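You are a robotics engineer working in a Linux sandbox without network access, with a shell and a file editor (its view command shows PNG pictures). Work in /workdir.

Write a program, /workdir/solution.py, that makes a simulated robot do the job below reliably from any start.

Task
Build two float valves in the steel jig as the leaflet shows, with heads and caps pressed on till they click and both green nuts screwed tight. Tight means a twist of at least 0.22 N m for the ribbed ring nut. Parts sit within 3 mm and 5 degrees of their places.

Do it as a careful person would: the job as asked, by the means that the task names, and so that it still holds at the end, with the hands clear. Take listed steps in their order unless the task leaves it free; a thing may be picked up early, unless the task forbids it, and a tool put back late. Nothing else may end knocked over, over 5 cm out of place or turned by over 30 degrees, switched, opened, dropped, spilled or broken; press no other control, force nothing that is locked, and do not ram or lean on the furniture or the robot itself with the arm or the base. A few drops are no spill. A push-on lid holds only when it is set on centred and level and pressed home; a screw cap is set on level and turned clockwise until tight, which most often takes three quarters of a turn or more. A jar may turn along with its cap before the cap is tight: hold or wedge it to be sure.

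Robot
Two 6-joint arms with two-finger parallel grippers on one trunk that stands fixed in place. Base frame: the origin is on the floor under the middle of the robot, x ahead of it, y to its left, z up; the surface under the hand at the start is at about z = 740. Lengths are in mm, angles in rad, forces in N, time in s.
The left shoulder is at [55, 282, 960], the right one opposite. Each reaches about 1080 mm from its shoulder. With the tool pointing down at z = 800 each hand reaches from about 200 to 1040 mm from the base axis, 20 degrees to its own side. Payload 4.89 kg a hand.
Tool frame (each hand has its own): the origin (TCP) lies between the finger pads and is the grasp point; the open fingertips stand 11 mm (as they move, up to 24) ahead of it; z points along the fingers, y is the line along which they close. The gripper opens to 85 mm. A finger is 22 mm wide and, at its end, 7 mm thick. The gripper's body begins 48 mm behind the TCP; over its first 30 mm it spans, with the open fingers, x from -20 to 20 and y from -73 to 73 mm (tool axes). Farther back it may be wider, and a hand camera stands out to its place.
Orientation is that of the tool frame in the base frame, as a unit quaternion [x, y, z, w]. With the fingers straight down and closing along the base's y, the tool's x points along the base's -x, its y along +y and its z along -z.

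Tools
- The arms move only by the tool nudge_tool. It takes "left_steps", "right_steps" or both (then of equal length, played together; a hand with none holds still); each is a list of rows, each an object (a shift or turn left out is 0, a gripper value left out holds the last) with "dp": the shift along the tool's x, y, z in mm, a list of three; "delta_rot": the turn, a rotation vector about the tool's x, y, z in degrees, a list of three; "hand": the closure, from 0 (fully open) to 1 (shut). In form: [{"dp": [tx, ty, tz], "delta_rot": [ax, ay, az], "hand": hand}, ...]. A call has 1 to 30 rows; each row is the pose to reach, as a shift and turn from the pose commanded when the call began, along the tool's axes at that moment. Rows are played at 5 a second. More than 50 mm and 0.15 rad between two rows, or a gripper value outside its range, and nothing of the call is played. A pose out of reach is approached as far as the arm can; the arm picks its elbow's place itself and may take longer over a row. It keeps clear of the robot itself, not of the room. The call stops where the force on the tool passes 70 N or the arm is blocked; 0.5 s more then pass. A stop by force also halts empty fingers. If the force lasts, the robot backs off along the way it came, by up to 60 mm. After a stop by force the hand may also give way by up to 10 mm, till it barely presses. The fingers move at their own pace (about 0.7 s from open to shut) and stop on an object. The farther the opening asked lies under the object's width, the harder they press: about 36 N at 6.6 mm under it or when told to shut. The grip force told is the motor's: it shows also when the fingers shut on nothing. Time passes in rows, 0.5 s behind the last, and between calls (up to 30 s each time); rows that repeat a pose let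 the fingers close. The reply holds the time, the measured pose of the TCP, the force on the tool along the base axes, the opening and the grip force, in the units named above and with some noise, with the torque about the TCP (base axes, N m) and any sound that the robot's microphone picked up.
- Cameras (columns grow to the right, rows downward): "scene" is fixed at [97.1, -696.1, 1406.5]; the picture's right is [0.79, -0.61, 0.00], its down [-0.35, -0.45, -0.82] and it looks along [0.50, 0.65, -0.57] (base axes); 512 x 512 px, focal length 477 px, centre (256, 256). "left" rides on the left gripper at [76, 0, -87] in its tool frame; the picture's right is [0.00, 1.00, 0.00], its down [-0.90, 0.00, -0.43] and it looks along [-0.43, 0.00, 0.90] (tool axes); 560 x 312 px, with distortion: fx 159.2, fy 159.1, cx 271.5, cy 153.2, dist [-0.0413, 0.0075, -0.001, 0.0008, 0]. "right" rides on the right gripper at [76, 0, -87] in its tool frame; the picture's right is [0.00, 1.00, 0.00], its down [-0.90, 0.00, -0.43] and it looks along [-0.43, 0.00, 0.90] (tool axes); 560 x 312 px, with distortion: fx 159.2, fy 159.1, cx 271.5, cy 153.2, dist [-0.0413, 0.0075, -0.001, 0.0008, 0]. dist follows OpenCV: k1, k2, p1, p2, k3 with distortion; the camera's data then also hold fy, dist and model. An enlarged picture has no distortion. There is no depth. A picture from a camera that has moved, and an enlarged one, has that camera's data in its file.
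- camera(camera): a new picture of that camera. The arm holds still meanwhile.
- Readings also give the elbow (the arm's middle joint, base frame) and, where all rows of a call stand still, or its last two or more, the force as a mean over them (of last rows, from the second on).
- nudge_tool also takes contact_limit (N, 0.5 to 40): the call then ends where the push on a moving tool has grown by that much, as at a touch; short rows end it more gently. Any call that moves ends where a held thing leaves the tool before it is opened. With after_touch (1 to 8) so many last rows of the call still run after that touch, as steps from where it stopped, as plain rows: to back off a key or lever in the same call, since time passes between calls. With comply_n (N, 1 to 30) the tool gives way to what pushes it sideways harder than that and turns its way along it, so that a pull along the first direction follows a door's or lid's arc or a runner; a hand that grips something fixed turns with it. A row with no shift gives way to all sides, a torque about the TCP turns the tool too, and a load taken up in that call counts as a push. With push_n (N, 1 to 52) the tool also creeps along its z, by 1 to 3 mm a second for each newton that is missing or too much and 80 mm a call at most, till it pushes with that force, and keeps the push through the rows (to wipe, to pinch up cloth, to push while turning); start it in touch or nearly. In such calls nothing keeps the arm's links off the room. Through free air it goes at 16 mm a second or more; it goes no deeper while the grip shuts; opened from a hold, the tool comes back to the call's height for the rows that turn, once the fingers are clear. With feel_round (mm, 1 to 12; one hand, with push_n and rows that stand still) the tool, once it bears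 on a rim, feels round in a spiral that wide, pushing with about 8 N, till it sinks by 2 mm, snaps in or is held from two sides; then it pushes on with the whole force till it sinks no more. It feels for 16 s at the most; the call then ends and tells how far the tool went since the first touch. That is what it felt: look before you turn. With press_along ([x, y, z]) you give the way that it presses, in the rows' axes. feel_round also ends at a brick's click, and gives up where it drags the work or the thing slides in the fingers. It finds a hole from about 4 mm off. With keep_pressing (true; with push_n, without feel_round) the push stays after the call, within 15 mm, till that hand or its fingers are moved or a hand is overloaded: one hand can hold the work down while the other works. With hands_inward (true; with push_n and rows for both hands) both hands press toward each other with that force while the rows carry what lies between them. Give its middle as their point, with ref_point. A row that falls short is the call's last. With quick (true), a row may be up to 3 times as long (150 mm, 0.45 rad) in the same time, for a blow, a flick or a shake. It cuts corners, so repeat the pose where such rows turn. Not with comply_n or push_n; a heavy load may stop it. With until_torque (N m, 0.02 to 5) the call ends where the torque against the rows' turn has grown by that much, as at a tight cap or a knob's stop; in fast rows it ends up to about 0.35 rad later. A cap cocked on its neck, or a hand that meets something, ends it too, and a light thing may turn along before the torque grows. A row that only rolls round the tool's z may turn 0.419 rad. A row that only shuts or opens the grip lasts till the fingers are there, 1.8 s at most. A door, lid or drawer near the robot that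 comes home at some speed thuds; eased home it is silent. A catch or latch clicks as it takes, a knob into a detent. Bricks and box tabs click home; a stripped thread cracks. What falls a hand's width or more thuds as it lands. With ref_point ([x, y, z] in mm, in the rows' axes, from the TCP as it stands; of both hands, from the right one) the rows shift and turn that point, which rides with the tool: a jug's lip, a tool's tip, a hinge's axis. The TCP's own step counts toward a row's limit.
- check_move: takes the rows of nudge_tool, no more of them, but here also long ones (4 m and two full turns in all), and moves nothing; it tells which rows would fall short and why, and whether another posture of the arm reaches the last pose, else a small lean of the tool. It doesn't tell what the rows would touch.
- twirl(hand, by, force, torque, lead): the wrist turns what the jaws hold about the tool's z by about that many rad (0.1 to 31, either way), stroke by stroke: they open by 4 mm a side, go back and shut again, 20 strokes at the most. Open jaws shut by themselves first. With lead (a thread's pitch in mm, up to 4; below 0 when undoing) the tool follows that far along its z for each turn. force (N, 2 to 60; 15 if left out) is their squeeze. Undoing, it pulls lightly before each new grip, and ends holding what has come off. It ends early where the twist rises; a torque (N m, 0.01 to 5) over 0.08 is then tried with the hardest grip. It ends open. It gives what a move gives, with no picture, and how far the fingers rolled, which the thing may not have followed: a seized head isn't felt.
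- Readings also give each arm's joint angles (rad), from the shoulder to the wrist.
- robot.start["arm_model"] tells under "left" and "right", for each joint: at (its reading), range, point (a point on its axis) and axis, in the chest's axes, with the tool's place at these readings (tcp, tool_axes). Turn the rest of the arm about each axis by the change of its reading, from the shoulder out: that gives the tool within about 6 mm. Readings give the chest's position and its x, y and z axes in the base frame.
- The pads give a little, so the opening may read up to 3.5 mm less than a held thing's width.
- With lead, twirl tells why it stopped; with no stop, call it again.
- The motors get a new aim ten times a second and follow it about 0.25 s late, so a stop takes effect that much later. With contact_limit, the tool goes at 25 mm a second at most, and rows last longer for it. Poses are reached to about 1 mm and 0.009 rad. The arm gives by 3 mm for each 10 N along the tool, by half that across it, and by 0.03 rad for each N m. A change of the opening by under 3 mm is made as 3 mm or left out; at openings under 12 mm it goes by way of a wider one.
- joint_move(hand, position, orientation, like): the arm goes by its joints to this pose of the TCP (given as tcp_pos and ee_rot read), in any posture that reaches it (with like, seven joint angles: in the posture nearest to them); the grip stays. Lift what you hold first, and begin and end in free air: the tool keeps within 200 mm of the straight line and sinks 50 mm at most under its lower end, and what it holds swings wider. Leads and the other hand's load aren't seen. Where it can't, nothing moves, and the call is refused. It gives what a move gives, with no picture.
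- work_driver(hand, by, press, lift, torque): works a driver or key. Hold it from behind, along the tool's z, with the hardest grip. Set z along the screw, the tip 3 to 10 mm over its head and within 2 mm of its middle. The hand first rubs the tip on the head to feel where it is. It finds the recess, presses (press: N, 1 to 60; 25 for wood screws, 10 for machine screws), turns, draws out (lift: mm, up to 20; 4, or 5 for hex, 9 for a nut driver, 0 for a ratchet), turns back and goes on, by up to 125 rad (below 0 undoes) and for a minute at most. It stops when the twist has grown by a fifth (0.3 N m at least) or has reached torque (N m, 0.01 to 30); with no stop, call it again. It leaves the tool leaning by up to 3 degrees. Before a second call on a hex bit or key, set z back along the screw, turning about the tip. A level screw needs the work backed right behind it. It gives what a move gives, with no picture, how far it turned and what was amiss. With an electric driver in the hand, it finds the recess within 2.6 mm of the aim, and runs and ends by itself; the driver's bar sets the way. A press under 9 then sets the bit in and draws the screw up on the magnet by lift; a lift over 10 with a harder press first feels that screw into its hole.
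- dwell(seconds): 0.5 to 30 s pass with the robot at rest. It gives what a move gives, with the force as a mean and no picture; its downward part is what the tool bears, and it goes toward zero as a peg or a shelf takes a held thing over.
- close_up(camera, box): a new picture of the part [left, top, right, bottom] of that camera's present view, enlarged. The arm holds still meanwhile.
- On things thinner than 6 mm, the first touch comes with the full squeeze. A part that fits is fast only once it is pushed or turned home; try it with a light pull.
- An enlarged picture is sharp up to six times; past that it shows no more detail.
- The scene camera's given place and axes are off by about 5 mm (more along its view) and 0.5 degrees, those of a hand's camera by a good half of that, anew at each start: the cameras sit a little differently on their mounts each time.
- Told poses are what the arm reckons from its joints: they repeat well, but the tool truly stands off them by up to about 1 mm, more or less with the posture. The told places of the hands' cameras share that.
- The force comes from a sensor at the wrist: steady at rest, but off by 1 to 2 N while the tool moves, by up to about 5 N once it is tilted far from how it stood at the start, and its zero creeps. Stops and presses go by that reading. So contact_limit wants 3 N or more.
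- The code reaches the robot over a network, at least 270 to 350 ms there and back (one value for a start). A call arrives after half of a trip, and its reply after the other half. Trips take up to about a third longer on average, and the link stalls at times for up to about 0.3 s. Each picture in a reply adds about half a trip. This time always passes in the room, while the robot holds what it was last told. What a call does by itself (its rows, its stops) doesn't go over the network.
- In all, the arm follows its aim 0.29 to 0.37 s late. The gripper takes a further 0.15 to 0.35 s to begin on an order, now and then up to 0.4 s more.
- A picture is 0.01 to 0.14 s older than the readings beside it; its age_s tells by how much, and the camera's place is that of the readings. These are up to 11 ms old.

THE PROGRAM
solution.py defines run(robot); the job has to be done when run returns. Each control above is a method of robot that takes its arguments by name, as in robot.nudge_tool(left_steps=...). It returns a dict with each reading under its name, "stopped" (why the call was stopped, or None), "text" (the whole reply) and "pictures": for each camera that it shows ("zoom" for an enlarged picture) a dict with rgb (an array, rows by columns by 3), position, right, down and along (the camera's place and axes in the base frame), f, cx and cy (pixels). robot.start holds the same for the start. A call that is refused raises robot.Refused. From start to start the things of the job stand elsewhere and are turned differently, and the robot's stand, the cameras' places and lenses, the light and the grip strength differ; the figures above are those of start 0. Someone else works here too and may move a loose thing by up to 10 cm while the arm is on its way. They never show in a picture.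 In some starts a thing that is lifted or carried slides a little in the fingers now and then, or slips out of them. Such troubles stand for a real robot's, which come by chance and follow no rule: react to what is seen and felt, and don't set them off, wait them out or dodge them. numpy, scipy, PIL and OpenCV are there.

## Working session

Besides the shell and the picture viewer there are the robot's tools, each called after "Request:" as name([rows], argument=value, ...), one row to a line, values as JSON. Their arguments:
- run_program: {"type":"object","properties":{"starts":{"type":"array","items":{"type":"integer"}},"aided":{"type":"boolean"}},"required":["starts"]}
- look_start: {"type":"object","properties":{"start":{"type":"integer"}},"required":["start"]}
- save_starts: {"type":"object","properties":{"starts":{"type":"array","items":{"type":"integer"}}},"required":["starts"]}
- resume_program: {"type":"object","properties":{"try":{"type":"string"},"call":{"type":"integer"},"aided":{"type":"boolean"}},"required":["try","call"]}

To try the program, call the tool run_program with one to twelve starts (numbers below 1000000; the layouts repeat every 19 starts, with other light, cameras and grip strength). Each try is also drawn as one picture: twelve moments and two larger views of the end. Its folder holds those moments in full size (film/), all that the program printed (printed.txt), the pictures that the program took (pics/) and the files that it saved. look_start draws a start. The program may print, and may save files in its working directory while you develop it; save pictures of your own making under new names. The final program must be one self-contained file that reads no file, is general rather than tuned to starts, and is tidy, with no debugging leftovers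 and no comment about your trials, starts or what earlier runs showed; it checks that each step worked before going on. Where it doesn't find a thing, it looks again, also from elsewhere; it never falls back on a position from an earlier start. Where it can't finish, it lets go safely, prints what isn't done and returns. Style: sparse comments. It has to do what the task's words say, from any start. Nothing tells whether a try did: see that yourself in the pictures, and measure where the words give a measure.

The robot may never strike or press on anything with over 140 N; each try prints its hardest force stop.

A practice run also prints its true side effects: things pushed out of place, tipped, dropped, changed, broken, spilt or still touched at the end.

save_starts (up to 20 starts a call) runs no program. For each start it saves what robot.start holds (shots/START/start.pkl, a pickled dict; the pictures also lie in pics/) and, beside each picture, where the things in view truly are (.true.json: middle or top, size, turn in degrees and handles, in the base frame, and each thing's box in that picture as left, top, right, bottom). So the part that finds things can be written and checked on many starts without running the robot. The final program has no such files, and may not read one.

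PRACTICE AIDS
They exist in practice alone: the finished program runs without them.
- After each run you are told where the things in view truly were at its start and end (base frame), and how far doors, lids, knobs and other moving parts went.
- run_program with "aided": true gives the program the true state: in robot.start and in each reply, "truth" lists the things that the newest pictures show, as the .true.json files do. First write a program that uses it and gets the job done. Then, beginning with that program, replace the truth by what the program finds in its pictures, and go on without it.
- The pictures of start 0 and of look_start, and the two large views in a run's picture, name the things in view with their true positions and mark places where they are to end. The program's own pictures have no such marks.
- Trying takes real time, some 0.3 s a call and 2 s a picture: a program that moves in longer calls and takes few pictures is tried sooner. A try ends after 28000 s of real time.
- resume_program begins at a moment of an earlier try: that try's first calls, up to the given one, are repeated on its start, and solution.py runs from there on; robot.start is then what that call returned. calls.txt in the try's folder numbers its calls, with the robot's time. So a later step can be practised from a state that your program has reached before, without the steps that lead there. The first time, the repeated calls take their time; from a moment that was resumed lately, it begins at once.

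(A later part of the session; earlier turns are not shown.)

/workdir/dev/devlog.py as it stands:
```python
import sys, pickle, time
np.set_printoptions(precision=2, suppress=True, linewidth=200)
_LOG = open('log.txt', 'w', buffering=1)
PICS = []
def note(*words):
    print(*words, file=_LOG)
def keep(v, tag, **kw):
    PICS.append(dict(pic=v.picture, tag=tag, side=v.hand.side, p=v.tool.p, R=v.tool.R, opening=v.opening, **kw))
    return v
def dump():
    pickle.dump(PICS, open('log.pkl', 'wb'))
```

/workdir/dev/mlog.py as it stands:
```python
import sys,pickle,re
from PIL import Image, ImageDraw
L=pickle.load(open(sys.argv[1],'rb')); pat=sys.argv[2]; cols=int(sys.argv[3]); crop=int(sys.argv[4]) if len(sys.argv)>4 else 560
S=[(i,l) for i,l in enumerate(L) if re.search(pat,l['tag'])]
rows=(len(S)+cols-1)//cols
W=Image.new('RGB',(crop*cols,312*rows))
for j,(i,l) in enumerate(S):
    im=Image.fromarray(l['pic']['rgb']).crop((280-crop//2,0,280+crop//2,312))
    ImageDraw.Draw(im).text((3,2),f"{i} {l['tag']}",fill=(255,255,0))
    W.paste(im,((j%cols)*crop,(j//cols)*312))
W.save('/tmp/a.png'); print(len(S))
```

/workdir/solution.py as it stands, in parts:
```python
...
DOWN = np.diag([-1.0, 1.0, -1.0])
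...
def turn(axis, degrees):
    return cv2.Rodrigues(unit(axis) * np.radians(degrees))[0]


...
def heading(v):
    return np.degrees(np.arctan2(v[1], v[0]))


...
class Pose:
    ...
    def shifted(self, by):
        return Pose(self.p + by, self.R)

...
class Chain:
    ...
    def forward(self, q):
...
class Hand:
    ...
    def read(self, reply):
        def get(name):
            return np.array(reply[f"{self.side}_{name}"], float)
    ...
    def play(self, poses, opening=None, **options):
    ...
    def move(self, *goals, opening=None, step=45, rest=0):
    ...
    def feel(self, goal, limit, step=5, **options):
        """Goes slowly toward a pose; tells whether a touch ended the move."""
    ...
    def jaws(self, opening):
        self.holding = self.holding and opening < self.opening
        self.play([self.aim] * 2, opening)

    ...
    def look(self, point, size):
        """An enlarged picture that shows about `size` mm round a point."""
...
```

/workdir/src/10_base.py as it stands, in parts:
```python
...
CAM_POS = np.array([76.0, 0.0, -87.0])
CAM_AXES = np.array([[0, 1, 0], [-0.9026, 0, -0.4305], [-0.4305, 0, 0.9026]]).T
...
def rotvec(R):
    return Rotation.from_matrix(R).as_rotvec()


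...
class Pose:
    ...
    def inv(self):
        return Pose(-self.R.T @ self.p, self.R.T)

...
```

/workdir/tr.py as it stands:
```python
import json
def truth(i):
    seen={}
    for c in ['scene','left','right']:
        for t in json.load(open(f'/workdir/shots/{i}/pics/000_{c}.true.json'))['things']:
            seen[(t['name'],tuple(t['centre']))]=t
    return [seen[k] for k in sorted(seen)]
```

View /tmp/a.png

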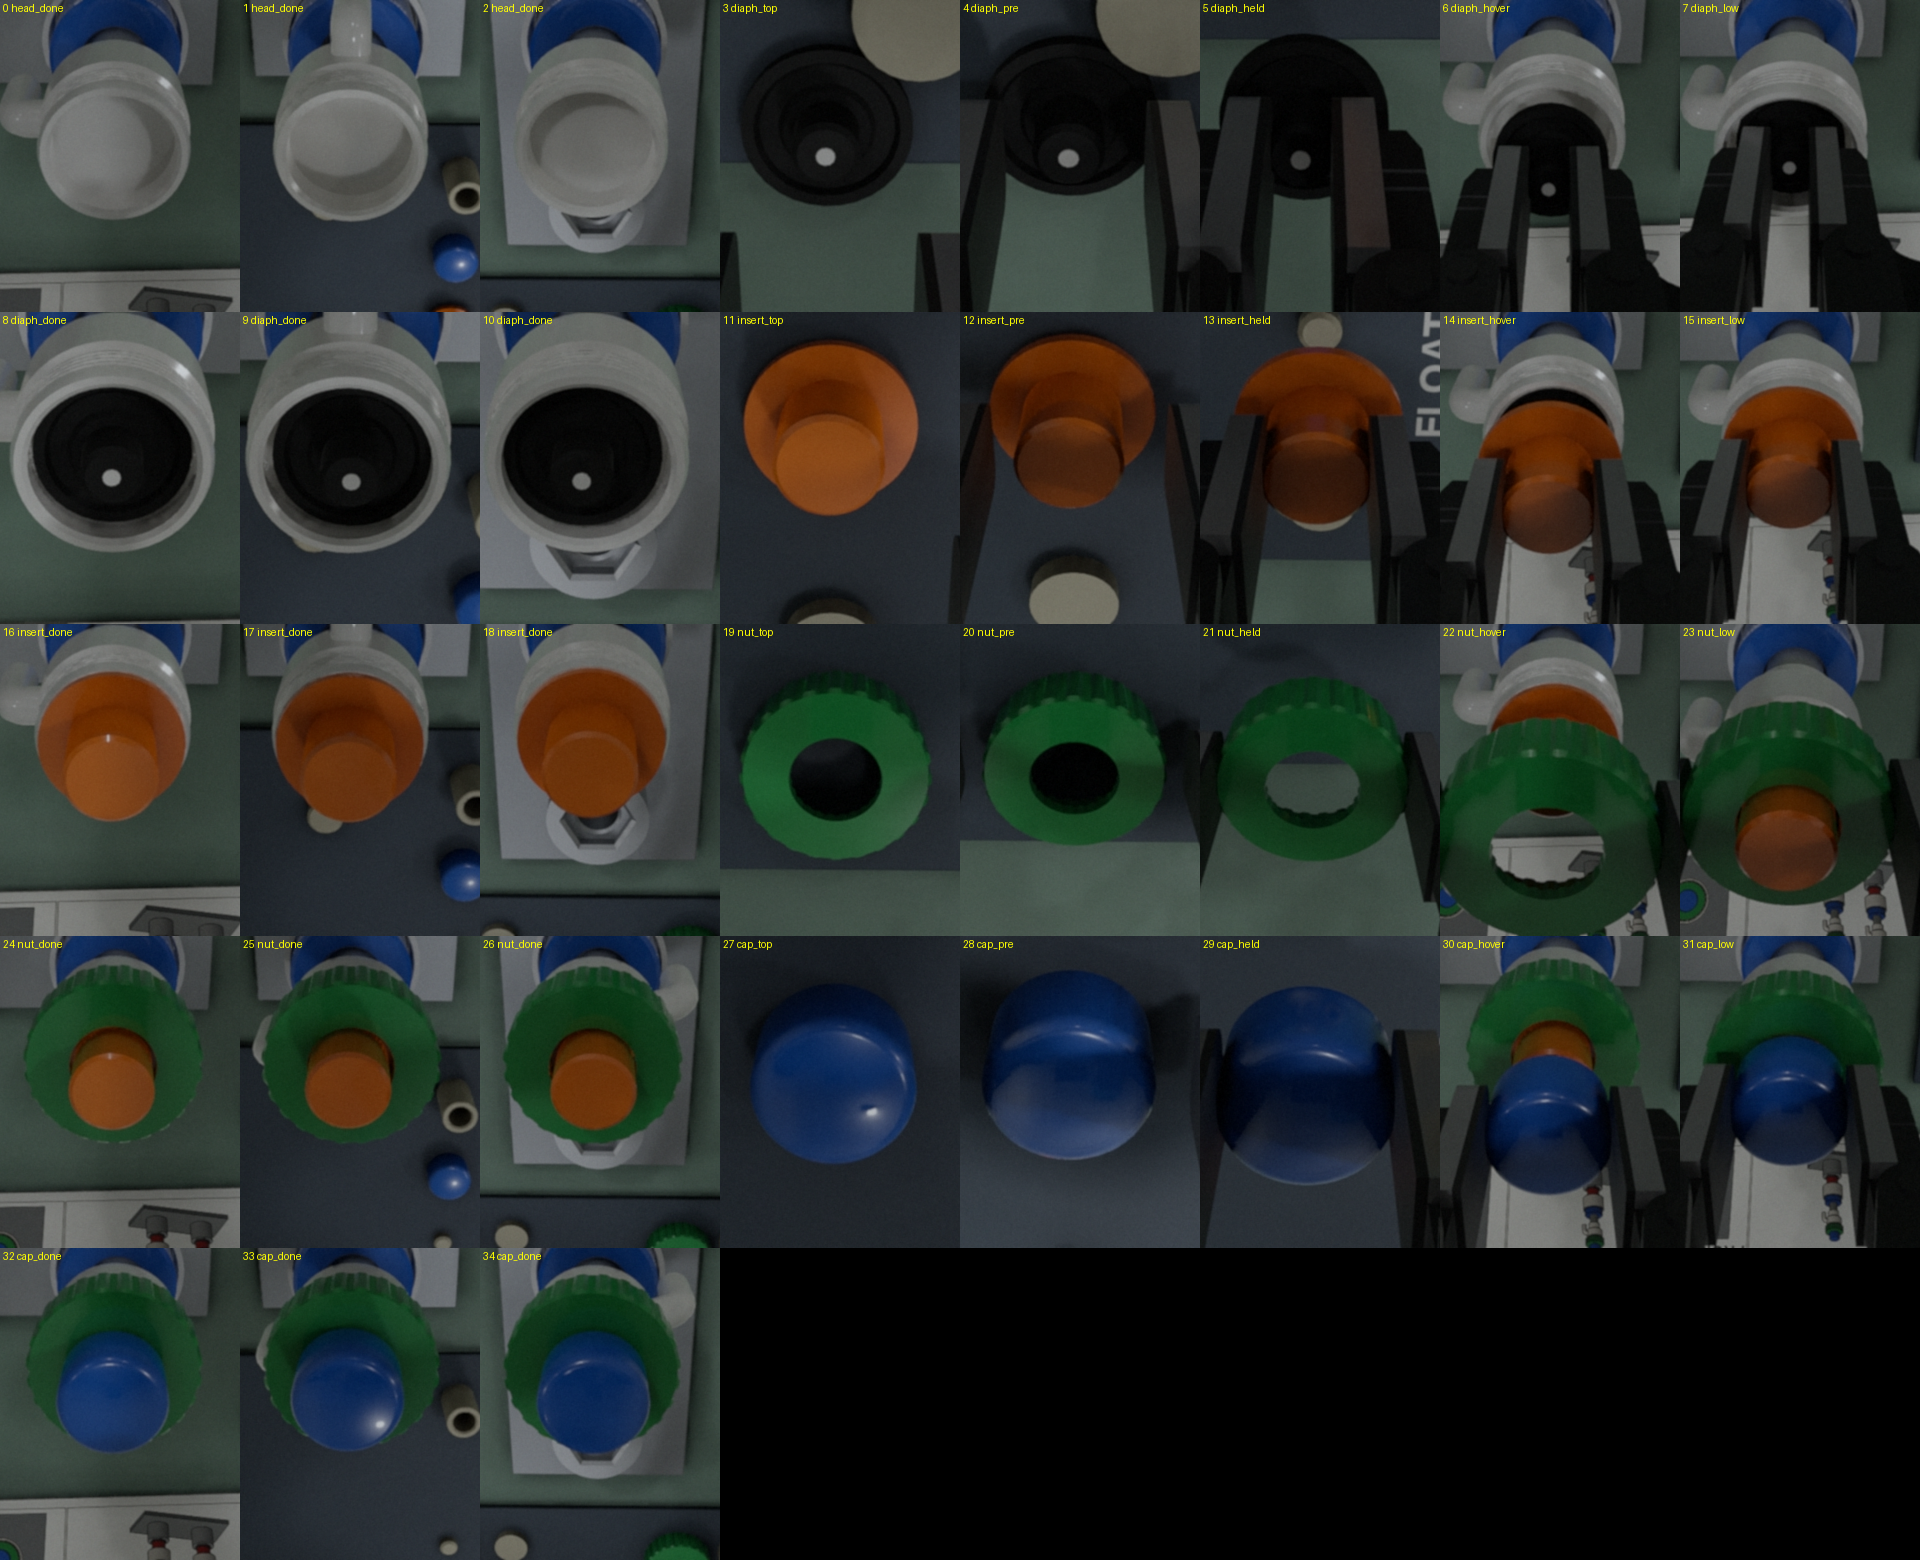

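```bash
cd /workdir
grep -n -B4 -A1 twirl runs/018_start0/calls.txt | head -12; cat > dev/p_t.py <<'E'
def run(robot):
    try: run2(robot)
    except Exception as e:
        import traceback; note(traceback.format_exc()); print('ERR',e)
    finally: dump()
def run2(robot):
    s0=pickle.load(open('/workdir/shots/0/start.pkl','rb'))
    for k in ('arm_model','pictures','chest position','chest axes'):
        if not robot.start.get(k): robot.start[k]=s0[k]
    H=Hand(robot,'left'); B=Hand(robot,'right')
    def st(tag,r):
        H.read(r); B.read(r)
        note(tag,r['clock'],H.pose.p,heading(H.pose.R[:,0]),H.force,H.torque,H.opening,'B',B.pose.p,B.force,B.torque,B.opening,[l for l in r['text'].split('\n') if not l.startswith(('left_','right_','chest','clock','left joints','right joints'))])
    Rb=turn(Y,-80)@DOWN
    g=Pose(np.array([610,13,926])-9.6*Rb[:,2],Rb)
    B.move(Pose([480,-150,1050],turn(Y,-50)@DOWN),g.shifted(-70*g.axis+[0,0,15]),opening=70,rest=2); st('B near',B.reply); note(B.q,B.chain.forward(B.q)[1])
    keep(B.look([610,20,930],110),'Bnear')
    B.move(g.shifted(-40*g.axis),rest=2)
    keep(B.look([610,20,930],110),'Bnear')
    B.feel(g,6); st('B at',B.reply)
    keep(B.look([610,20,930],110),'Bat')
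    B.jaws(44); st('B grip',B.reply)
    keep(B.look([610,20,930],110),'Bgrip')
    robot.camera(camera='scene')
    for k in range(10):
        r=robot.twirl(hand='left',by=2.4,force=25,torque=0.3,lead=2.0); st('twirl',r)
        keep(B.look([610,20,945],80),'Btw')
        if r['fingers rolled']<2.3 or r['stopped']: break
    H.aim=H.pose
    H.jaws(38); st('regrip',H.reply)
    for k in range(5):
        r=H.play([Pose(H.aim.p,H.aim.R@turn(Z,a)) for a in (1,2,2,2,2)]); st('turn',r)
        if abs(H.torque[2])>0.36: break
    H.jaws(62); st('open',H.reply)
    B.jaws(70); st('B open',B.reply)
    B.move(g.shifted(-70*g.axis))
    H.move(H.aim.shifted([0,0,60]),rest=2)
    keep(H.look([610,20,950],90),'done')
E
cat src/*.py dev/devlog.py dev/p_t.py > solution.py
```

```text
257-257 479.7 s nudge_tool
258-258 480.0 s close_up
259-259 484.1 s nudge_tool
260-260 484.4 s close_up
261:261 531.5 s twirl
262:262 588.9 s twirl
263:263 648.2 s twirl
264-264 650.0 s nudge_tool
```

Request:
resume_program(try="runs/018_start0", call=259)

```text
start 0: the program ran to its end; ended at 680 s after 32 calls; force stops 0; side effects: none; picture: runs/019_start0/film.png
truly, at the start (base frame, mm): riser tube middle [718.0, 323.0, 833.0], turned -90.0 degrees; height collar middle [610.0, 253.0, 758.0], turned -67.0 degrees; float guard middle [718.0, 238.0, 764.0], turned -90.0 degrees; ring float middle [718.0, 150.0, 771.0], turned -90.0 degrees; inlet filter middle [507.0, 111.0, 768.0], turned 148.0 degrees; rubber diaphragm middle [562.0, 351.0, 753.0], turned -36.0 degrees; pilot insert middle [545.0, 266.0, 759.0], turned -90.0 degrees; riser tube middle [747.0, -244.0, 831.0], turned -41.0 degrees; height collar middle [648.0, -301.0, 758.0], turned -90.0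 degrees; float guard middle [718.0, -312.0, 764.0], turned -90.0 degrees; ring float middle [750.0, -385.0, 771.0], turned 115.0 degrees; inlet filter middle [503.0, -280.0, 768.0], turned 92.0 degrees; rubber diaphragm middle [497.0, -219.0, 753.0], turned -171.0 degrees; pilot insert middle [545.0, -284.0, 759.0], turned -90.0 degrees; spout head middle [630.0, 156.0, 772.0], turned -90.0 degrees; ribbed ring nut middle [630.0, 320.0, 754.0], turned -90.0 degrees
truly, at the end (base frame, mm): riser tube middle [611.0, 20.0, 842.0], turned -89.0 degrees; height collar middle [610.0, 20.0, 818.0], turned -56.0 degrees; float guard middle [610.0, 20.0, 848.0], turned -179.0 degrees; ring float middle [610.0, 20.0, 859.0], turned -173.0 degrees; rubber diaphragm middle [611.0, 19.0, 959.0], turned -125.0 degrees; pilot insert middle [611.0, 19.0, 970.0], turned 166.0 degrees; riser tube middle [747.0, -244.0, 831.0], turned -41.0 degrees; height collar middle [648.0, -301.0, 758.0], turned -90.0 degrees; float guard middle [718.0, -312.0, 764.0], turned -90.0 degrees; ring float middle [750.0, -385.0, 771.0], turned 115.0 degrees; inlet filter middle [503.0, -280.0, 768.0], turned 92.0 degrees; rubber diaphragm middle [497.0, -219.0, 753.0], turned -171.0 degrees; pilot insert middle [545.0, -284.0, 759.0], turned -90.0 degrees; spout head middle [611.0, 13.0, 935.0], turned -89.0 degrees; ribbed ring nut middle [610.0, 19.0, 960.0], turned 169.0 degrees; dust cap middle [544.0, 204.0, 754.0], turned -90.0 degrees
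```

```bash
cd /workdir; cat runs/019_start0/log.txt | cut -c1-400; python dev/mlog.py runs/019_start0/log.pkl '.' 6 300; ls runs/019_start0/pics | grep scene
```

```text
B near 487.5 [609.5  20.6 981.8] -179.99988540844097 [0.2 0.1 0.4] [-0.08  0.04 -0.02] 50.0 B [531.4  13.1 955.3] [-0.7 -1.3  2.7] [-0.01  0.24  0.24] 70.4 []
[0.8  0.78 1.97 4.07 2.36 0.18] [[  59.6  -420.    959.81]
 [ -39.53 -323.95  959.8 ]
 [ 261.95 -201.15 1262.83]
 [ 367.05  -92.72  901.09]
 [ 275.91   -4.36  901.1 ]
 [ 391.7    13.12  980.44]]
B at 492.9 [609.5  20.5 981.8] 180.0 [0.2 0.2 0.6] [-0.06  0.04 -0.02] 50.0 B [600.4  12.9 928.4] [-1.1 -0.8  2.4] [-0.01  0.19  0.17] 70.0 []
B grip 495.1 [609.5  20.4 981.8] 180.0 [ 0.7 -0.4  0.6] [-0.04  0.07 -0.01] 50.0 B [600.8  13.7 928.4] [-1.6 -0.7  2.9] [-0.01  0.2   0.2 ] 55.3 []
twirl 504.6 [610.4  20.7 981. ] 42.09163534790637 [0.5 0.7 0.3] [-0.14  0.07 -0.01] 74.0 B [600.7  13.6 928.4] [-1.  -0.5  3.2] [-0.02  0.28  0.15] 55.3 ['fingers rolled: 2.409', 'strokes: 2']
twirl 522.6 [610.6  20.4 980.7] 24.597847191341067 [0.6 0.8 0.3] [-0.12  0.1  -0.01] 74.0 B [600.8  13.6 928.4] [-0.3 -1.3  3.3] [-0.04  0.3   0.22] 55.3 ['fingers rolled: 2.409', 'strokes: 2']
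twirl 548.6 [610.   20.2 980.5] 6.766575234563452 [0.8 0.3 0.3] [-0.06  0.13  0.  ] 74.0 B [600.9  13.5 928.3] [-0.6 -1.8  3.2] [-0.05  0.26  0.26] 55.3 ['fingers rolled: 2.409', 'strokes: 2']
twirl 575.8 [610.8  20.  980.4] 50.31037611478455 [0.8 0.2 0.3] [-0.02  0.12 -0.02] 74.0 B [600.9  13.5 928.3] [-0.7 -1.9  2.6] [-0.05  0.21  0.27] 55.3 ['fingers rolled: 2.409', 'strokes: 3']
twirl 594.7 [610.8  20.2 980. ] 32.15867433831023 [0.3 0.5 0.3] [-0.08  0.05 -0.03] 74.0 B [600.9  13.5 928.3] [-1.2 -1.9  2.4] [-0.08  0.14  0.23] 55.3 ['fingers rolled: 2.409', 'strokes: 2']
twirl 613.0 [610.8  20.  979.9] 14.367302229902435 [-0.1  0.6  0.3] [-0.09 -0.01 -0.03] 74.0 B [600.8  13.5 928.3] [-1.5 -1.9  1.9] [-0.06  0.09  0.26] 55.3 ['fingers rolled: 2.409', 'strokes: 2']
twirl 640.6 [610.3  18.9 980. ] 58.1528613576127 [0.  0.  0.1] [ 0.01  0.01 -0.03] 74.0 B [600.9  13.6 928.3] [-1.4 -1.9  2.1] [-0.05  0.14  0.27] 55.3 ['fingers rolled: 2.409', 'strokes: 3']
twirl 668.0 [610.6  19.7 979.7] 104.62367287469597 [0.  0.2 0.3] [-0.06  0.01 -0.03] 74.0 B [600.8  13.5 928.2] [-1.3 -0.8  2.4] [-0.03  0.18  0.15] 54.7 ['fingers rolled: 1.536', 'strokes: 3', 'stopped: the twist at the wrist rose to the torque asked for']
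regrip 670.5 [610.7  19.7 979.9] 104.62367287469597 [0.7 0.2 0.8] [-0.06  0.11  0.05] 50.0 B [600.7  13.5 928.2] [-1.9 -0.4  2.5] [0.03 0.13 0.07] 54.7 []
turn 672.5 [610.7  19.5 979.9] 103.31650705185693 [ 0.1 -0.3  0.5] [-0.1  -0.14  0.41] 50.0 B [600.7  13.4 928.3] [-0.8  0.   2. ] [-0.02  0.33 -0.28] 54.7 []
open 674.3 [610.7  19.5 979.9] 102.6540684322894 [0.4 0.4 0.4] [-0.1   0.08 -0.04] 62.1 B [600.7  13.4 928.3] [-0.9 -0.5  2.7] [-0.04  0.29  0.11] 54.7 []
B open 676.1 [610.7  19.5 979.9] 102.6540684322894 [0.4 0.2 0.5] [-0.07  0.07 -0.05] 62.1 B [600.7  13.4 928.2] [-0.6 -0.6  2.5] [-0.02  0.22  0.14] 70.7 []
13
313_scene.json
313_scene.png
```

View /tmp/a.png

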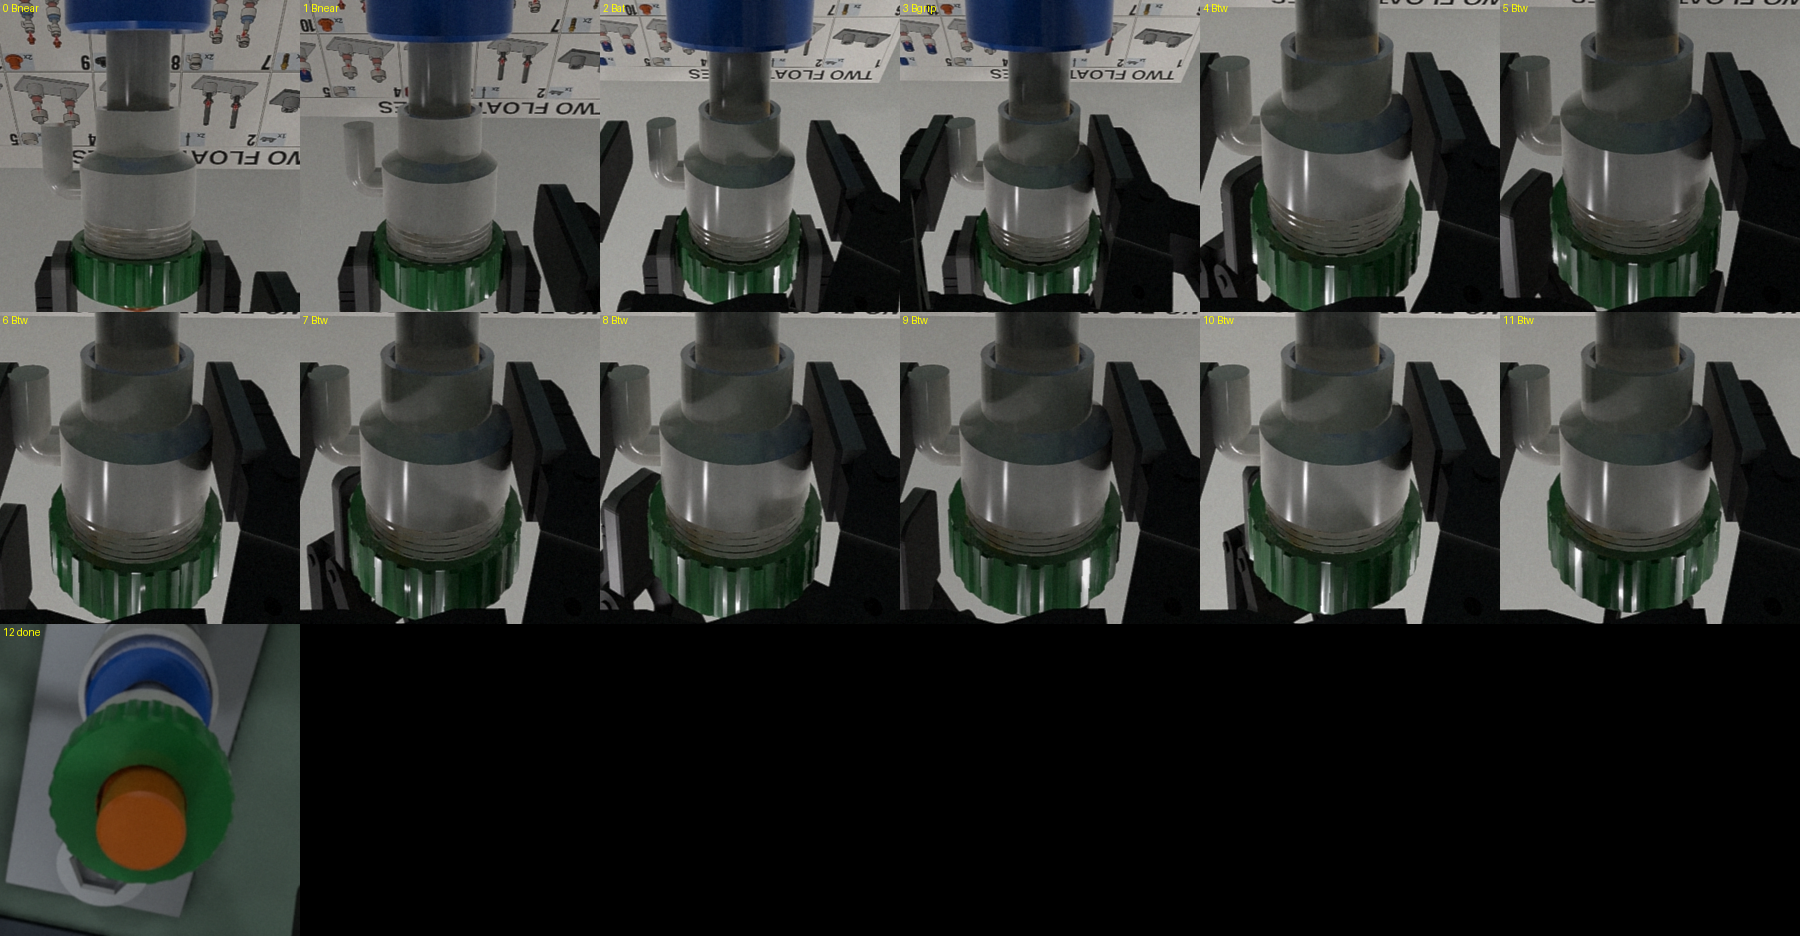

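```bash
cd /workdir
grep -n -A6 twirl runs/019_start0/calls.txt | tail -9; python - <<'E'
s=open('/workdir/dev/p_t.py').read()
a=s.index("    Rb=turn")
s=s[:a]+"""    for k in range(14):
        r=H.play([Pose(H.aim.p,H.aim.R@turn(Z,a)) for a in (0.5,1,1,1)]); st('turn',r)
        if r.get('heard'): break
"""
open('/workdir/dev/p_t.py','w').write(s)
E
cat src/*.py dev/devlog.py dev/p_t.py > solution.py
```

```text
281:281 640.6 s twirl
282-282 640.9 s close_up
283:283 668.0 s twirl
284-284 668.3 s close_up
285-285 670.5 s nudge_tool
286-286 672.5 s nudge_tool
287-287 674.3 s nudge_tool
288-288 676.1 s nudge_tool
289-289 677.5 s nudge_tool
```

Request:
resume_program(try="runs/019_start0", call=286)

```text
start 0: the program ran to its end; ended at 698 s after 14 calls; force stops 0; side effects: iv head1 is still touched; iv nut1 is still touched; picture: runs/020_start0/film.png
truly, at the start (base frame, mm): riser tube middle [718.0, 323.0, 833.0], turned -90.0 degrees; height collar middle [610.0, 253.0, 758.0], turned -67.0 degrees; float guard middle [718.0, 238.0, 764.0], turned -90.0 degrees; ring float middle [718.0, 150.0, 771.0], turned -90.0 degrees; inlet filter middle [507.0, 111.0, 768.0], turned 148.0 degrees; rubber diaphragm middle [562.0, 351.0, 753.0], turned -36.0 degrees; pilot insert middle [545.0, 266.0, 759.0], turned -90.0 degrees; riser tube middle [747.0, -244.0, 831.0], turned -41.0 degrees; height collar middle [648.0, -301.0, 758.0], turned -90.0 degrees; float guard middle [718.0, -312.0, 764.0], turned -90.0 degrees; ring float middle [750.0, -385.0, 771.0], turned 115.0 degrees; inlet filter middle [503.0, -280.0, 768.0], turned 92.0 degrees; rubber diaphragm middle [497.0, -219.0, 753.0], turned -171.0 degrees; pilot insert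 middle [545.0, -284.0, 759.0], turned -90.0 degrees; spout head middle [630.0, 156.0, 772.0], turned -90.0 degrees; ribbed ring nut middle [630.0, 320.0, 754.0], turned -90.0 degrees
truly, at the end (base frame, mm): riser tube middle [610.0, 20.0, 842.0], turned -92.0 degrees; height collar middle [610.0, 20.0, 818.0], turned -59.0 degrees; float guard middle [610.0, 20.0, 848.0], turned 179.0 degrees; ring float middle [610.0, 20.0, 859.0], turned -176.0 degrees; pilot insert middle [611.0, 19.0, 970.0], turned 163.0 degrees; riser tube middle [747.0, -244.0, 831.0], turned -41.0 degrees; height collar middle [648.0, -301.0, 758.0], turned -90.0 degrees; float guard middle [718.0, -312.0, 764.0], turned -90.0 degrees; ring float middle [750.0, -385.0, 771.0], turned 115.0 degrees; inlet filter middle [503.0, -280.0, 768.0], turned 92.0 degrees; rubber diaphragm middle [497.0, -219.0, 753.0], turned -171.0 degrees; pilot insert middle [545.0, -284.0, 759.0], turned -90.0 degrees; spout head middle [610.0, 12.0, 935.0], turned -92.0 degrees; ribbed ring nut middle [610.0, 19.0, 960.0], turned 160.0 degrees; dust cap middle [544.0, 204.0, 754.0], turned -90.0 degrees; spout head middle [630.0, -394.0, 772.0], turned -90.0 degrees
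```

```bash
cd /workdir; cat runs/020_start0/log.txt | cut -c1-300
```

```text
turn 674.3 [610.8  19.5 979.9] 102.49446272418697 [ 0.4 -0.4  0.5] [-0.05  0.19  0.47] 50.0 B [601.   13.5 928.4] [-0.7  0.   2.3] [-0.11  0.14 -0.38] 54.7 []
turn 676.1 [610.9  19.5 979.9] 101.44071889501357 [0.4 0.1 0.5] [-0.11 -0.03  0.5 ] 50.0 B [601.   13.5 928.4] [-0.8 -0.2  2.1] [-0.02  0.24 -0.39] 54.7 []
turn 677.9 [610.8  19.4 979.9] 100.54655849845173 [0.3 0.1 0.7] [-0.09 -0.03  0.5 ] 50.0 B [601.   13.5 928.4] [-0.6 -0.4  2.1] [ 0.03  0.27 -0.36] 54.7 []
turn 679.7 [610.7  19.4 979.9] 99.40152177568625 [-1.1 -0.2  1.5] [0.05 0.03 0.51] 50.0 B [601.   13.5 928.4] [ 0.  -0.1  2.5] [-0.12  0.35 -0.44] 54.7 []
turn 681.5 [610.9  19.4 979.9] 98.5949823326813 [-0.9  0.   1.2] [ 0.04 -0.02  0.51] 50.0 B [601.1  13.5 928.4] [ 0.2 -0.9  2.2] [-0.13  0.25 -0.41] 54.7 []
turn 683.3 [610.8  19.3 979.9] 97.5384158693667 [-1.  -0.7  1.4] [0.04 0.11 0.54] 50.0 B [601.1  13.5 928.4] [ 0.1 -0.4  2.1] [-0.13  0.15 -0.46] 54.7 []
turn 685.1 [610.9  19.3 979.9] 96.4008292045999 [-0.3  0.   0.4] [-0.01  0.    0.59] 50.0 B [601.1  13.5 928.4] [-0.1 -0.6  2.4] [-0.09  0.21 -0.5 ] 54.7 []
turn 686.9 [610.9  19.4 979.9] 95.58563107086336 [ 0.1 -0.3  0.2] [-0.02 -0.09  0.6 ] 50.0 B [601.1  13.5 928.4] [ 0.  -0.5  2.1] [-0.01  0.31 -0.5 ] 54.7 []
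turn 688.7 [610.8  19.4 979.9] 94.61441698242382 [-1.1 -0.3  0.4] [ 0.   -0.12  0.55] 50.0 B [601.1  13.5 928.4] [ 0.3 -0.6  1.9] [-0.03  0.33 -0.45] 54.7 []
turn 690.5 [610.7  19.4 979.9] 93.64254081400952 [-0.5  0.1  0.1] [-0.08 -0.12  0.57] 50.0 B [601.1  13.4 928.4] [ 0.  -0.9  2.1] [ 0.02  0.35 -0.43] 54.7 []
turn 692.3 [610.8  19.5 979.9] 92.75193089983468 [-0.9  0.3  0.3] [-0.01 -0.17  0.67] 50.0 B [601.1  13.4 928.4] [ 0.4 -0.9  2.1] [-0.08  0.34 -0.53] 54.7 []
turn 694.1 [610.7  19.5 979.9] 91.77951635547701 [-0.7  0.2  0.4] [-0.08 -0.18  0.69] 50.0 B [601.   13.4 928.4] [-0.7 -0.9  2.1] [ 0.    0.35 -0.49] 54.7 []
turn 696.0 [610.9  19.5 979.9] 90.96439671503907 [-1.1  0.1  0.9] [-0.01 -0.25  0.68] 50.0 B [601.   13.5 928.4] [-0.3 -0.8  2.3] [-0.06  0.35 -0.54] 54.7 []
turn 697.8 [610.9  19.6 979.9] 89.83151079336591 [-0.5 -0.1  0.5] [0.02 0.01 0.72] 50.0 B [601.   13.4 928.3] [-1.1 -1.   2.1] [-0.1   0.25 -0.54] 54.7 []
```

```bash
cd /workdir
cat > dev/lib.py <<'E'
import sys,glob,pickle,time
sys.path.insert(0,'/workdir')
from tr import truth
exec(''.join(open(f).read()+'\n' for f in sorted(glob.glob('/workdir/src/*.py'))),globals())
np.set_printoptions(precision=2, suppress=True, linewidth=200)
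def survey_log(i):
    return pickle.load(open(glob.glob(f'/workdir/runs/01[123]_start{i}/log.pkl')[0],'rb'))
E
cat > /tmp/c.py <<'E'
exec(open('/workdir/dev/lib.py').read())
for i in range(19):
    L=survey_log(i)
    s=pickle.load(open(f'/workdir/shots/{i}/start.pkl','rb'))
    out=f'{i:2d}'
    for l in L:
        if l['tag']!='mid': continue
        im=cv2.GaussianBlur(l['pic']['rgb'].astype(np.float32),(0,0),1.5).reshape(-1,3)
        h=cv2.cvtColor(im[None]/255,cv2.COLOR_RGB2HSV)[0]
        tb=np.median(im[(h[:,0]>90)&(h[:,0]<175)&(h[:,1]>0.1)&(h[:,1]<0.4)],0)
        neu=im[h[:,1]<0.2]; w=neu[neu.mean(1)>np.percentile(neu.mean(1),95)].mean(0)
        mat=np.median(im[(h[:,0]>195)&(h[:,0]<250)&(h[:,1]>0.15)&(h[:,1]<0.45)&(h[:,2]<0.4)],0)
        p=l['pic']; told=Pose(p['position'],np.array([p['right'],p['down'],p['along']]).T)
        m=Pose(l['p'],l['R']).inv()@told
        out+=f" | {l['side'][0]} tab {tb} {tb/tb[1]} w {w.round()} mat {mat.round()} m {m.p.round(1)} {np.degrees(rotvec(CAM_AXES.T@m.R)).round(1)}"
    print(out.replace('  ',' '))
E
python /tmp/c.py
```

```text
 0 | r tab [82.01 97.14 86.9 ] [0.84 1.  0.89] w [157. 155. 154.] mat [49. 55. 62.] m [ 76.8  0.6 -87.5] [ 0.1 -0. -0. ] | l tab [65.53 79.99 72.22] [0.82 1.  0.9 ] w [123. 126. 127.] mat [38. 43. 49.] m [ 76.8  0.7 -87.4] [ 0.1 -0.  0. ]
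 1 | r tab [137.2 153.97 136.29] [0.89 1.  0.89] w [194. 189. 185.] mat [69. 75. 83.] m [ 76.6  0.6 -87.3] [ 0.1 0. -0.1] | l tab [131.03 146.96 129.3 ] [0.89 1.  0.88] w [198. 193. 189.] mat [48. 53. 58.] m [ 76.6  1.1 -86.6] [ 0.1 -0. -0.1]
 2 | r tab [ 84.86 102.42 86.65] [0.83 1.  0.85] w [165. 167. 162.] mat [53. 60. 64.] m [ 77.  -0.3 -87.5] [ 0. -0.  0.1] | l tab [81.12 95.8 81.02] [0.85 1.  0.85] w [154. 155. 151.] mat [46. 52. 56.] m [ 77.  0.6 -86.9] [ 0. -0.1 0.1]
 3 | r tab [ 76.56 100.83 94.63] [0.76 1.  0.94] w [149. 163. 173.] mat [46. 58. 68.] m [ 76.8  1.2 -87.4] [0. 0. 0.1] | l tab [ 90.65 112.24 103.03] [0.81 1.  0.92] w [170. 177. 181.] mat [54. 63. 73.] m [ 76.4  1.8 -87.3] [ 0.1 -0.1 0.1]
 4 | r tab [108.84 123.19 108.19] [0.88 1.  0.88] w [164. 159. 155.] mat [53. 58. 64.] m [ 75.3  0.1 -87.6] [ 0.1 -0.  0. ] | l tab [ 95.34 113.86 102.44] [0.84 1.  0.9 ] w [148. 151. 152.] mat [49. 56. 63.] m [ 74.8  0.4 -87.1] [ 0. -0. -0.]
 5 | r tab [ 84.04 101.45 89.49] [0.83 1.  0.88] w [139. 143. 140.] mat [43. 50. 56.] m [ 76.9  0.9 -87.6] [-0. -0.1 0. ] | l tab [ 96.13 112.38 99.49] [0.86 1.  0.89] w [149. 149. 148.] mat [50. 56. 63.] m [ 77.  1.5 -87.3] [-0. -0.1 -0. ]
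 6 | r tab [100.21 118.69 99.77] [0.84 1.  0.84] w [180. 183. 178.] mat [52. 59. 63.] m [ 76.2 -1.2 -87.6] [ 0.  0.1 -0. ] | l tab [104.87 121.69 103.45] [0.86 1.  0.85] w [195. 194. 187.] mat [48. 54. 58.] m [ 76.5 -1.1 -87.1] [ 0. 0. -0.]
 7 | r tab [ 91.01 110.43 96.59] [0.82 1.  0.87] w [171. 176. 175.] mat [54. 62. 68.] m [ 76.9 -0. -87.4] [ 0.1 -0.1 0. ] | l tab [79.07 93.95 81.83] [0.84 1.  0.87] w [151. 151. 148.] mat [47. 52. 57.] m [ 77.2  0. -87.3] [ 0. -0. -0.]
 8 | r tab [133.36 149.04 129.1 ] [0.89 1.  0.87] w [189. 183. 177.] mat [59. 65. 71.] m [ 77.4 -0.1 -87.1] [ 0. -0. -0.1] | l tab [121.56 138.92 124.97] [0.88 1.  0.9 ] w [169. 168. 167.] mat [65. 72. 79.] m [ 77.7  0.2 -87.4] [ 0. -0. -0.1]
 9 | r tab [ 91.66 119.11 105.41] [0.77 1.  0.89] w [188. 207. 211.] mat [54. 67. 74.] m [ 75.3  0.3 -87.6] [ 0. -0. 0.] | l tab [ 94.92 109.78 90.85] [0.86 1.  0.83] w [184. 180. 171.] mat [33. 37. 40.] m [ 75.4  0.9 -86.9] [-0. -0.1 0.1]
10 | r tab [106.16 122.84 108.83] [0.86 1.  0.89] w [185. 183. 180.] mat [66. 73. 81.] m [ 76.6 -1.8 -87.7] [0. 0.1 0. ] | l tab [100.58 118.13 102.88] [0.85 1.  0.87] w [179. 179. 174.] mat [55. 62. 67.] m [ 76.2 -1. -87.1] [0.2 0. 0. ]
11 | r tab [105.63 121.83 105.13] [0.87 1.  0.86] w [166. 164. 157.] mat [49. 55. 60.] m [ 76.  -1.4 -87.7] [0. 0.1 0.1] | l tab [117.92 139.67 123.49] [0.84 1.  0.88] w [180. 184. 181.] mat [59. 68. 73.] m [ 76.2 -1.4 -87.4] [0. 0. 0.1]
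12 | r tab [80.65 99.61 89.48] [0.81 1.  0.9 ] w [155. 160. 162.] mat [47. 55. 63.] m [ 76.5  1.1 -87.6] [ 0.  0.1 -0.1] | l tab [80.4 93.45 81.4 ] [0.86 1.  0.87] w [148. 145. 144.] mat [46. 50. 56.] m [ 76.5  1.1 -87.4] [-0.  0.1 -0. ]
13 | r tab [ 93.92 112.62 103.54] [0.83 1.  0.92] w [131. 133. 135.] mat [42. 48. 56.] m [ 76.4  0.6 -87.2] [ 0.  0.1 -0.1] | l tab [ 88.92 108.59 99.27] [0.82 1.  0.91] w [125. 129. 133.] mat [41. 48. 56.] m [ 75.7  1.3 -87.2] [0.1 0. 0. ]
14 | r tab [72.85 88.16 73.29] [0.83 1.  0.83] w [135. 137. 130.] mat [42. 48. 51.] m [ 77.2  0.6 -87.2] [ 0.  0.1 -0.1] | l tab [82.97 95.93 78.92] [0.86 1.  0.82] w [149. 145. 136.] mat [37. 43. 46.] m [ 77.4  1.1 -87. ] [0. 0. 0.]
15 | r tab [113.11 130.33 117.17] [0.87 1.  0.9 ] w [210. 207. 211.] mat [66. 72. 82.] m [ 77.1  0.6 -87.5] [-0.1 0. -0.1] | l tab [ 86.22 101.19 89.61] [0.85 1.  0.89] w [161. 160. 160.] mat [50. 56. 62.] m [ 77.  1.4 -87.1] [-0.1 -0. -0.1]
16 | r tab [ 89.36 107.09 97.69] [0.83 1.  0.91] w [143. 145. 146.] mat [41. 48. 56.] m [ 77.2 -0.3 -87.6] [ 0.  0. -0.1] | l tab [ 93.33 110.49 100.75] [0.84 1.  0.91] w [154. 153. 155.] mat [47. 53. 62.] m [ 77.4  0.7 -87.1] [ 0. -0.1 -0.1]
17 | r tab [101.13 122.07 111.34] [0.83 1.  0.91] w [161. 165. 167.] mat [53. 62. 71.] m [ 77.6 -0.2 -87.3] [ 0.  0.1 -0. ] | l tab [ 94.33 113.7 105.76] [0.83 1.  0.93] w [154. 159. 165.] mat [51. 59. 68.] m [ 77.7  0.1 -88.5] [ 0.1 0.1 -0.2]
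18 | r tab [77.91 95.83 82.54] [0.81 1.  0.86] w [129. 133. 131.] mat [38. 44. 49.] m [ 75.7  0.7 -87.7] [-0.  0.  0.1] | l tab [ 96.69 117.34 99.75] [0.82 1.  0.85] w [163. 168. 162.] mat [50. 58. 62.] m [ 75.3  1. -87.5] [-0. -0.  0.1]
```

```bash
cd /workdir; cat > /tmp/c.py <<'E'
exec(open('/workdir/dev/lib.py').read())
def show(L):
  for l in L:
    p=l['pic']; told=Pose(p['position'],np.array([p['right'],p['down'],p['along']]).T)
    m=Pose(l['p'],l['R']).inv()@told
    print(l['side'],l['tag'],l['p'],round(heading(l['R'][:,0])),m.p, 'base diff',told.p-(Pose(l['p'],l['R'])@CAM_POS),np.degrees(rotvec(CAM_AXES.T@m.R)))
show(pickle.load(open('/workdir/runs/014_start0/log.pkl','rb'))[:20])
show(survey_log(10))
for i in (0,10):
  s=pickle.load(open(f'/workdir/shots/{i}/start.pkl','rb'))
  for side in ('left','right'):
    p=s['pictures'][side]
    show([dict(side=side,tag='start',pic=p,p=np.array(s[side+'_tcp_pos']),R=Rotation.from_quat(s[side+'_ee_rot']).as_matrix())])
E
python /tmp/c.py
```

```text
right cal [610.1 -95.1 950. ] 180 [ 77.03   1.1  -87.45] base diff [-1.03  1.1   0.45] [ 0.09 -0.   -0.01]
right cal [610.2 -95.2 850. ] 180 [ 76.92   0.9  -87.65] base diff [-0.93  0.9   0.65] [ 0.06  0.01 -0.03]
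right cal [610.2 -95.2 850.2] -90 [ 75.4    0.69 -87.5 ] base diff [-0.69  0.6   0.5 ] [-0.04  0.02  0.01]
right cal [610.1 -95.  949.7] -90 [ 75.5    0.69 -87.6 ] base diff [-0.69  0.5   0.6 ] [-0.04  0.01  0.02]
right cal [610.1 -95.  949.6] 90 [ 77.15  -0.58 -87.72] base diff [-0.58  1.15  0.72] [ 0.05 -0.03  0.03]
right cal [610.  -95.6 849.7] 90 [ 77.25  -0.58 -87.72] base diff [-0.58  1.25  0.72] [ 0.05 -0.03 -0.  ]
right cal [584.7 -95.6 854.6] 180 [ 76.74   1.01 -87.8 ] base diff [-1.01  1.01  0.41] [0.13 0.06 0.09]
right cal [634.1 -95.2 866.3] 180 [ 77.4    0.48 -86.73] base diff [-1.41  0.49  0.23] [-0.02  0.08 -0.07]
left cal [609.9  24.8 950.2] -180 [ 77.3    1.05 -87.5 ] base diff [-1.3   1.05  0.5 ] [ 0.07 -0.02  0.02]
left cal [609.7  25.1 850.2] -180 [ 77.3    1.05 -87.  ] base diff [-1.3   1.05  0.  ] [0.06 0.   0.01]
left cal [609.7  25.  850.1] -90 [ 75.16   0.89 -87.21] base diff [-0.88  0.85  0.22] [0.1  0.09 0.08]
left cal [609.7  24.9 950.3] -90 [ 75.06   0.89 -87.21] base diff [-0.88  0.95  0.22] [0.12 0.06 0.09]
left cal [609.5  24.9 950.1] 90 [ 77.48  -0.7  -87.31] base diff [-0.71  1.48  0.31] [ 0.05 -0.01 -0.03]
left cal [609.7  24.8 850.4] 90 [ 77.28  -0.7  -87.11] base diff [-0.71  1.28  0.11] [ 0.04  0.   -0.05]
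left cal [584.4  25.4 854.5] -180 [ 76.54   1.06 -87.47] base diff [-0.69  1.06  0.19] [ 0.06 -0.05  0.04]
left cal [633.6  25.7 865.7] 180 [ 77.17   0.78 -87.02] base diff [-1.09  0.79  0.41] [0.06 0.1  0.08]
left tube_top [717.7 323.  978.7] 180 [ 77.06   0.76 -86.91] base diff [-1.05  0.77 -0.1 ] [ 0.11  0.02 -0.12]
left tube_pre [717.6 322.7 914.2] 180 [ 76.75   1.22 -87.11] base diff [-0.75  1.22  0.1 ] [ 0.13 -0.03 -0.02]
left tube_held [717.8 322.7 963.7] 180 [ 77.05   1.12 -87.21] base diff [-1.05  1.12  0.2 ] [ 0.09 -0.02 -0.01]
left tube_hover [609.7  25.1 975.8] 180 [ 76.85   1.32 -87.31] base diff [-0.85  1.32  0.3 ] [ 0.11 -0.04 -0.01]
right mid [ 659.2  -74.6 1060.2] 180 [ 76.57  -1.75 -87.75] base diff [-0.57 -1.75  0.75] [0.01 0.08 0.01]
right survey [ 629.7 -145.  1010.6] 180 [ 76.2   -1.15 -87.8 ] base diff [-0.2  -1.15  0.8 ] [0.12 0.04 0.03]
right survey [ 629.1 -305.  1010.6] 180 [ 76.1   -1.15 -87.8 ] base diff [-0.1  -1.15  0.8 ] [0.13 0.05 0.04]
right survey [ 629.8 -464.9 1010.6] 180 [ 76.4   -1.75 -87.7 ] base diff [-0.4  -1.75  0.7 ] [0.1  0.06 0.02]
right survey [ 800.1 -464.5 1009.5] 180 [ 76.37  -1.85 -87.55] base diff [-0.37 -1.85  0.55] [0.01 0.08 0.02]
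right survey [ 800.1 -304.6 1009.9] 180 [ 76.4  -1.6 -87.8] base diff [-0.4 -1.6  0.8] [0.12 0.03 0.09]
right survey [ 799.7 -144.8 1009.9] 180 [ 76.6   -1.25 -87.7 ] base diff [-0.6  -1.25  0.7 ] [0.13 0.04 0.05]
left mid [ 660.1    4.6 1060.1] 180 [ 76.2  -1.  -87.1] base diff [-0.2 -1.   0.1] [0.16 0.02 0.01]
left survey [ 630.1   75.3 1009.8] 180 [ 76.4  -1.8 -87.5] base diff [-0.4 -1.8  0.5] [0.14 0.02 0.01]
left survey [ 629.7  235.2 1010.4] 180 [ 76.3   -1.87 -87.3 ] base diff [-0.3  -1.87  0.3 ] [0.13 0.11 0.05]
left survey [ 630.2  395.2 1009.7] 180 [ 76.4   -1.78 -87.7 ] base diff [-0.4  -1.77  0.7 ] [0.13 0.1  0.07]
left survey [ 799.9  394.9 1009.5] 180 [ 76.57  -1.47 -87.34] base diff [-0.57 -1.47  0.35] [0.01 0.07 0.05]
left survey [ 800.2  235.1 1009.9] 180 [ 76.4  -1.7 -87.3] base diff [-0.4 -1.7  0.3] [ 0.12 -0.02  0.01]
left survey [ 800.3   74.9 1009.6] 180 [ 76.6  -1.3 -87.4] base diff [-0.6 -1.3  0.4] [0.13 0.   0.01]
left start [ 617.3  264.7 1042.1] -180 [ 77.     1.35 -87.1 ] base diff [-1.    1.35  0.1 ] [0.06 0.02 0.02]
right start [ 548.8 -225.3 1027.9] 180 [ 77.03   0.8  -87.45] base diff [-1.03  0.8   0.45] [ 0.05 -0.02 -0.05]
left start [ 631.6  332.6 1079.8] 180 [ 76.3  -1.5 -87.4] base diff [-0.3 -1.5  0.4] [ 0.14 -0.02 -0.  ]
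right start [ 649.2 -225.2 1066.5] 180 [ 76.6   -1.35 -88.  ] base diff [-0.6  -1.35  1.  ] [0.13 0.07 0.02]
```

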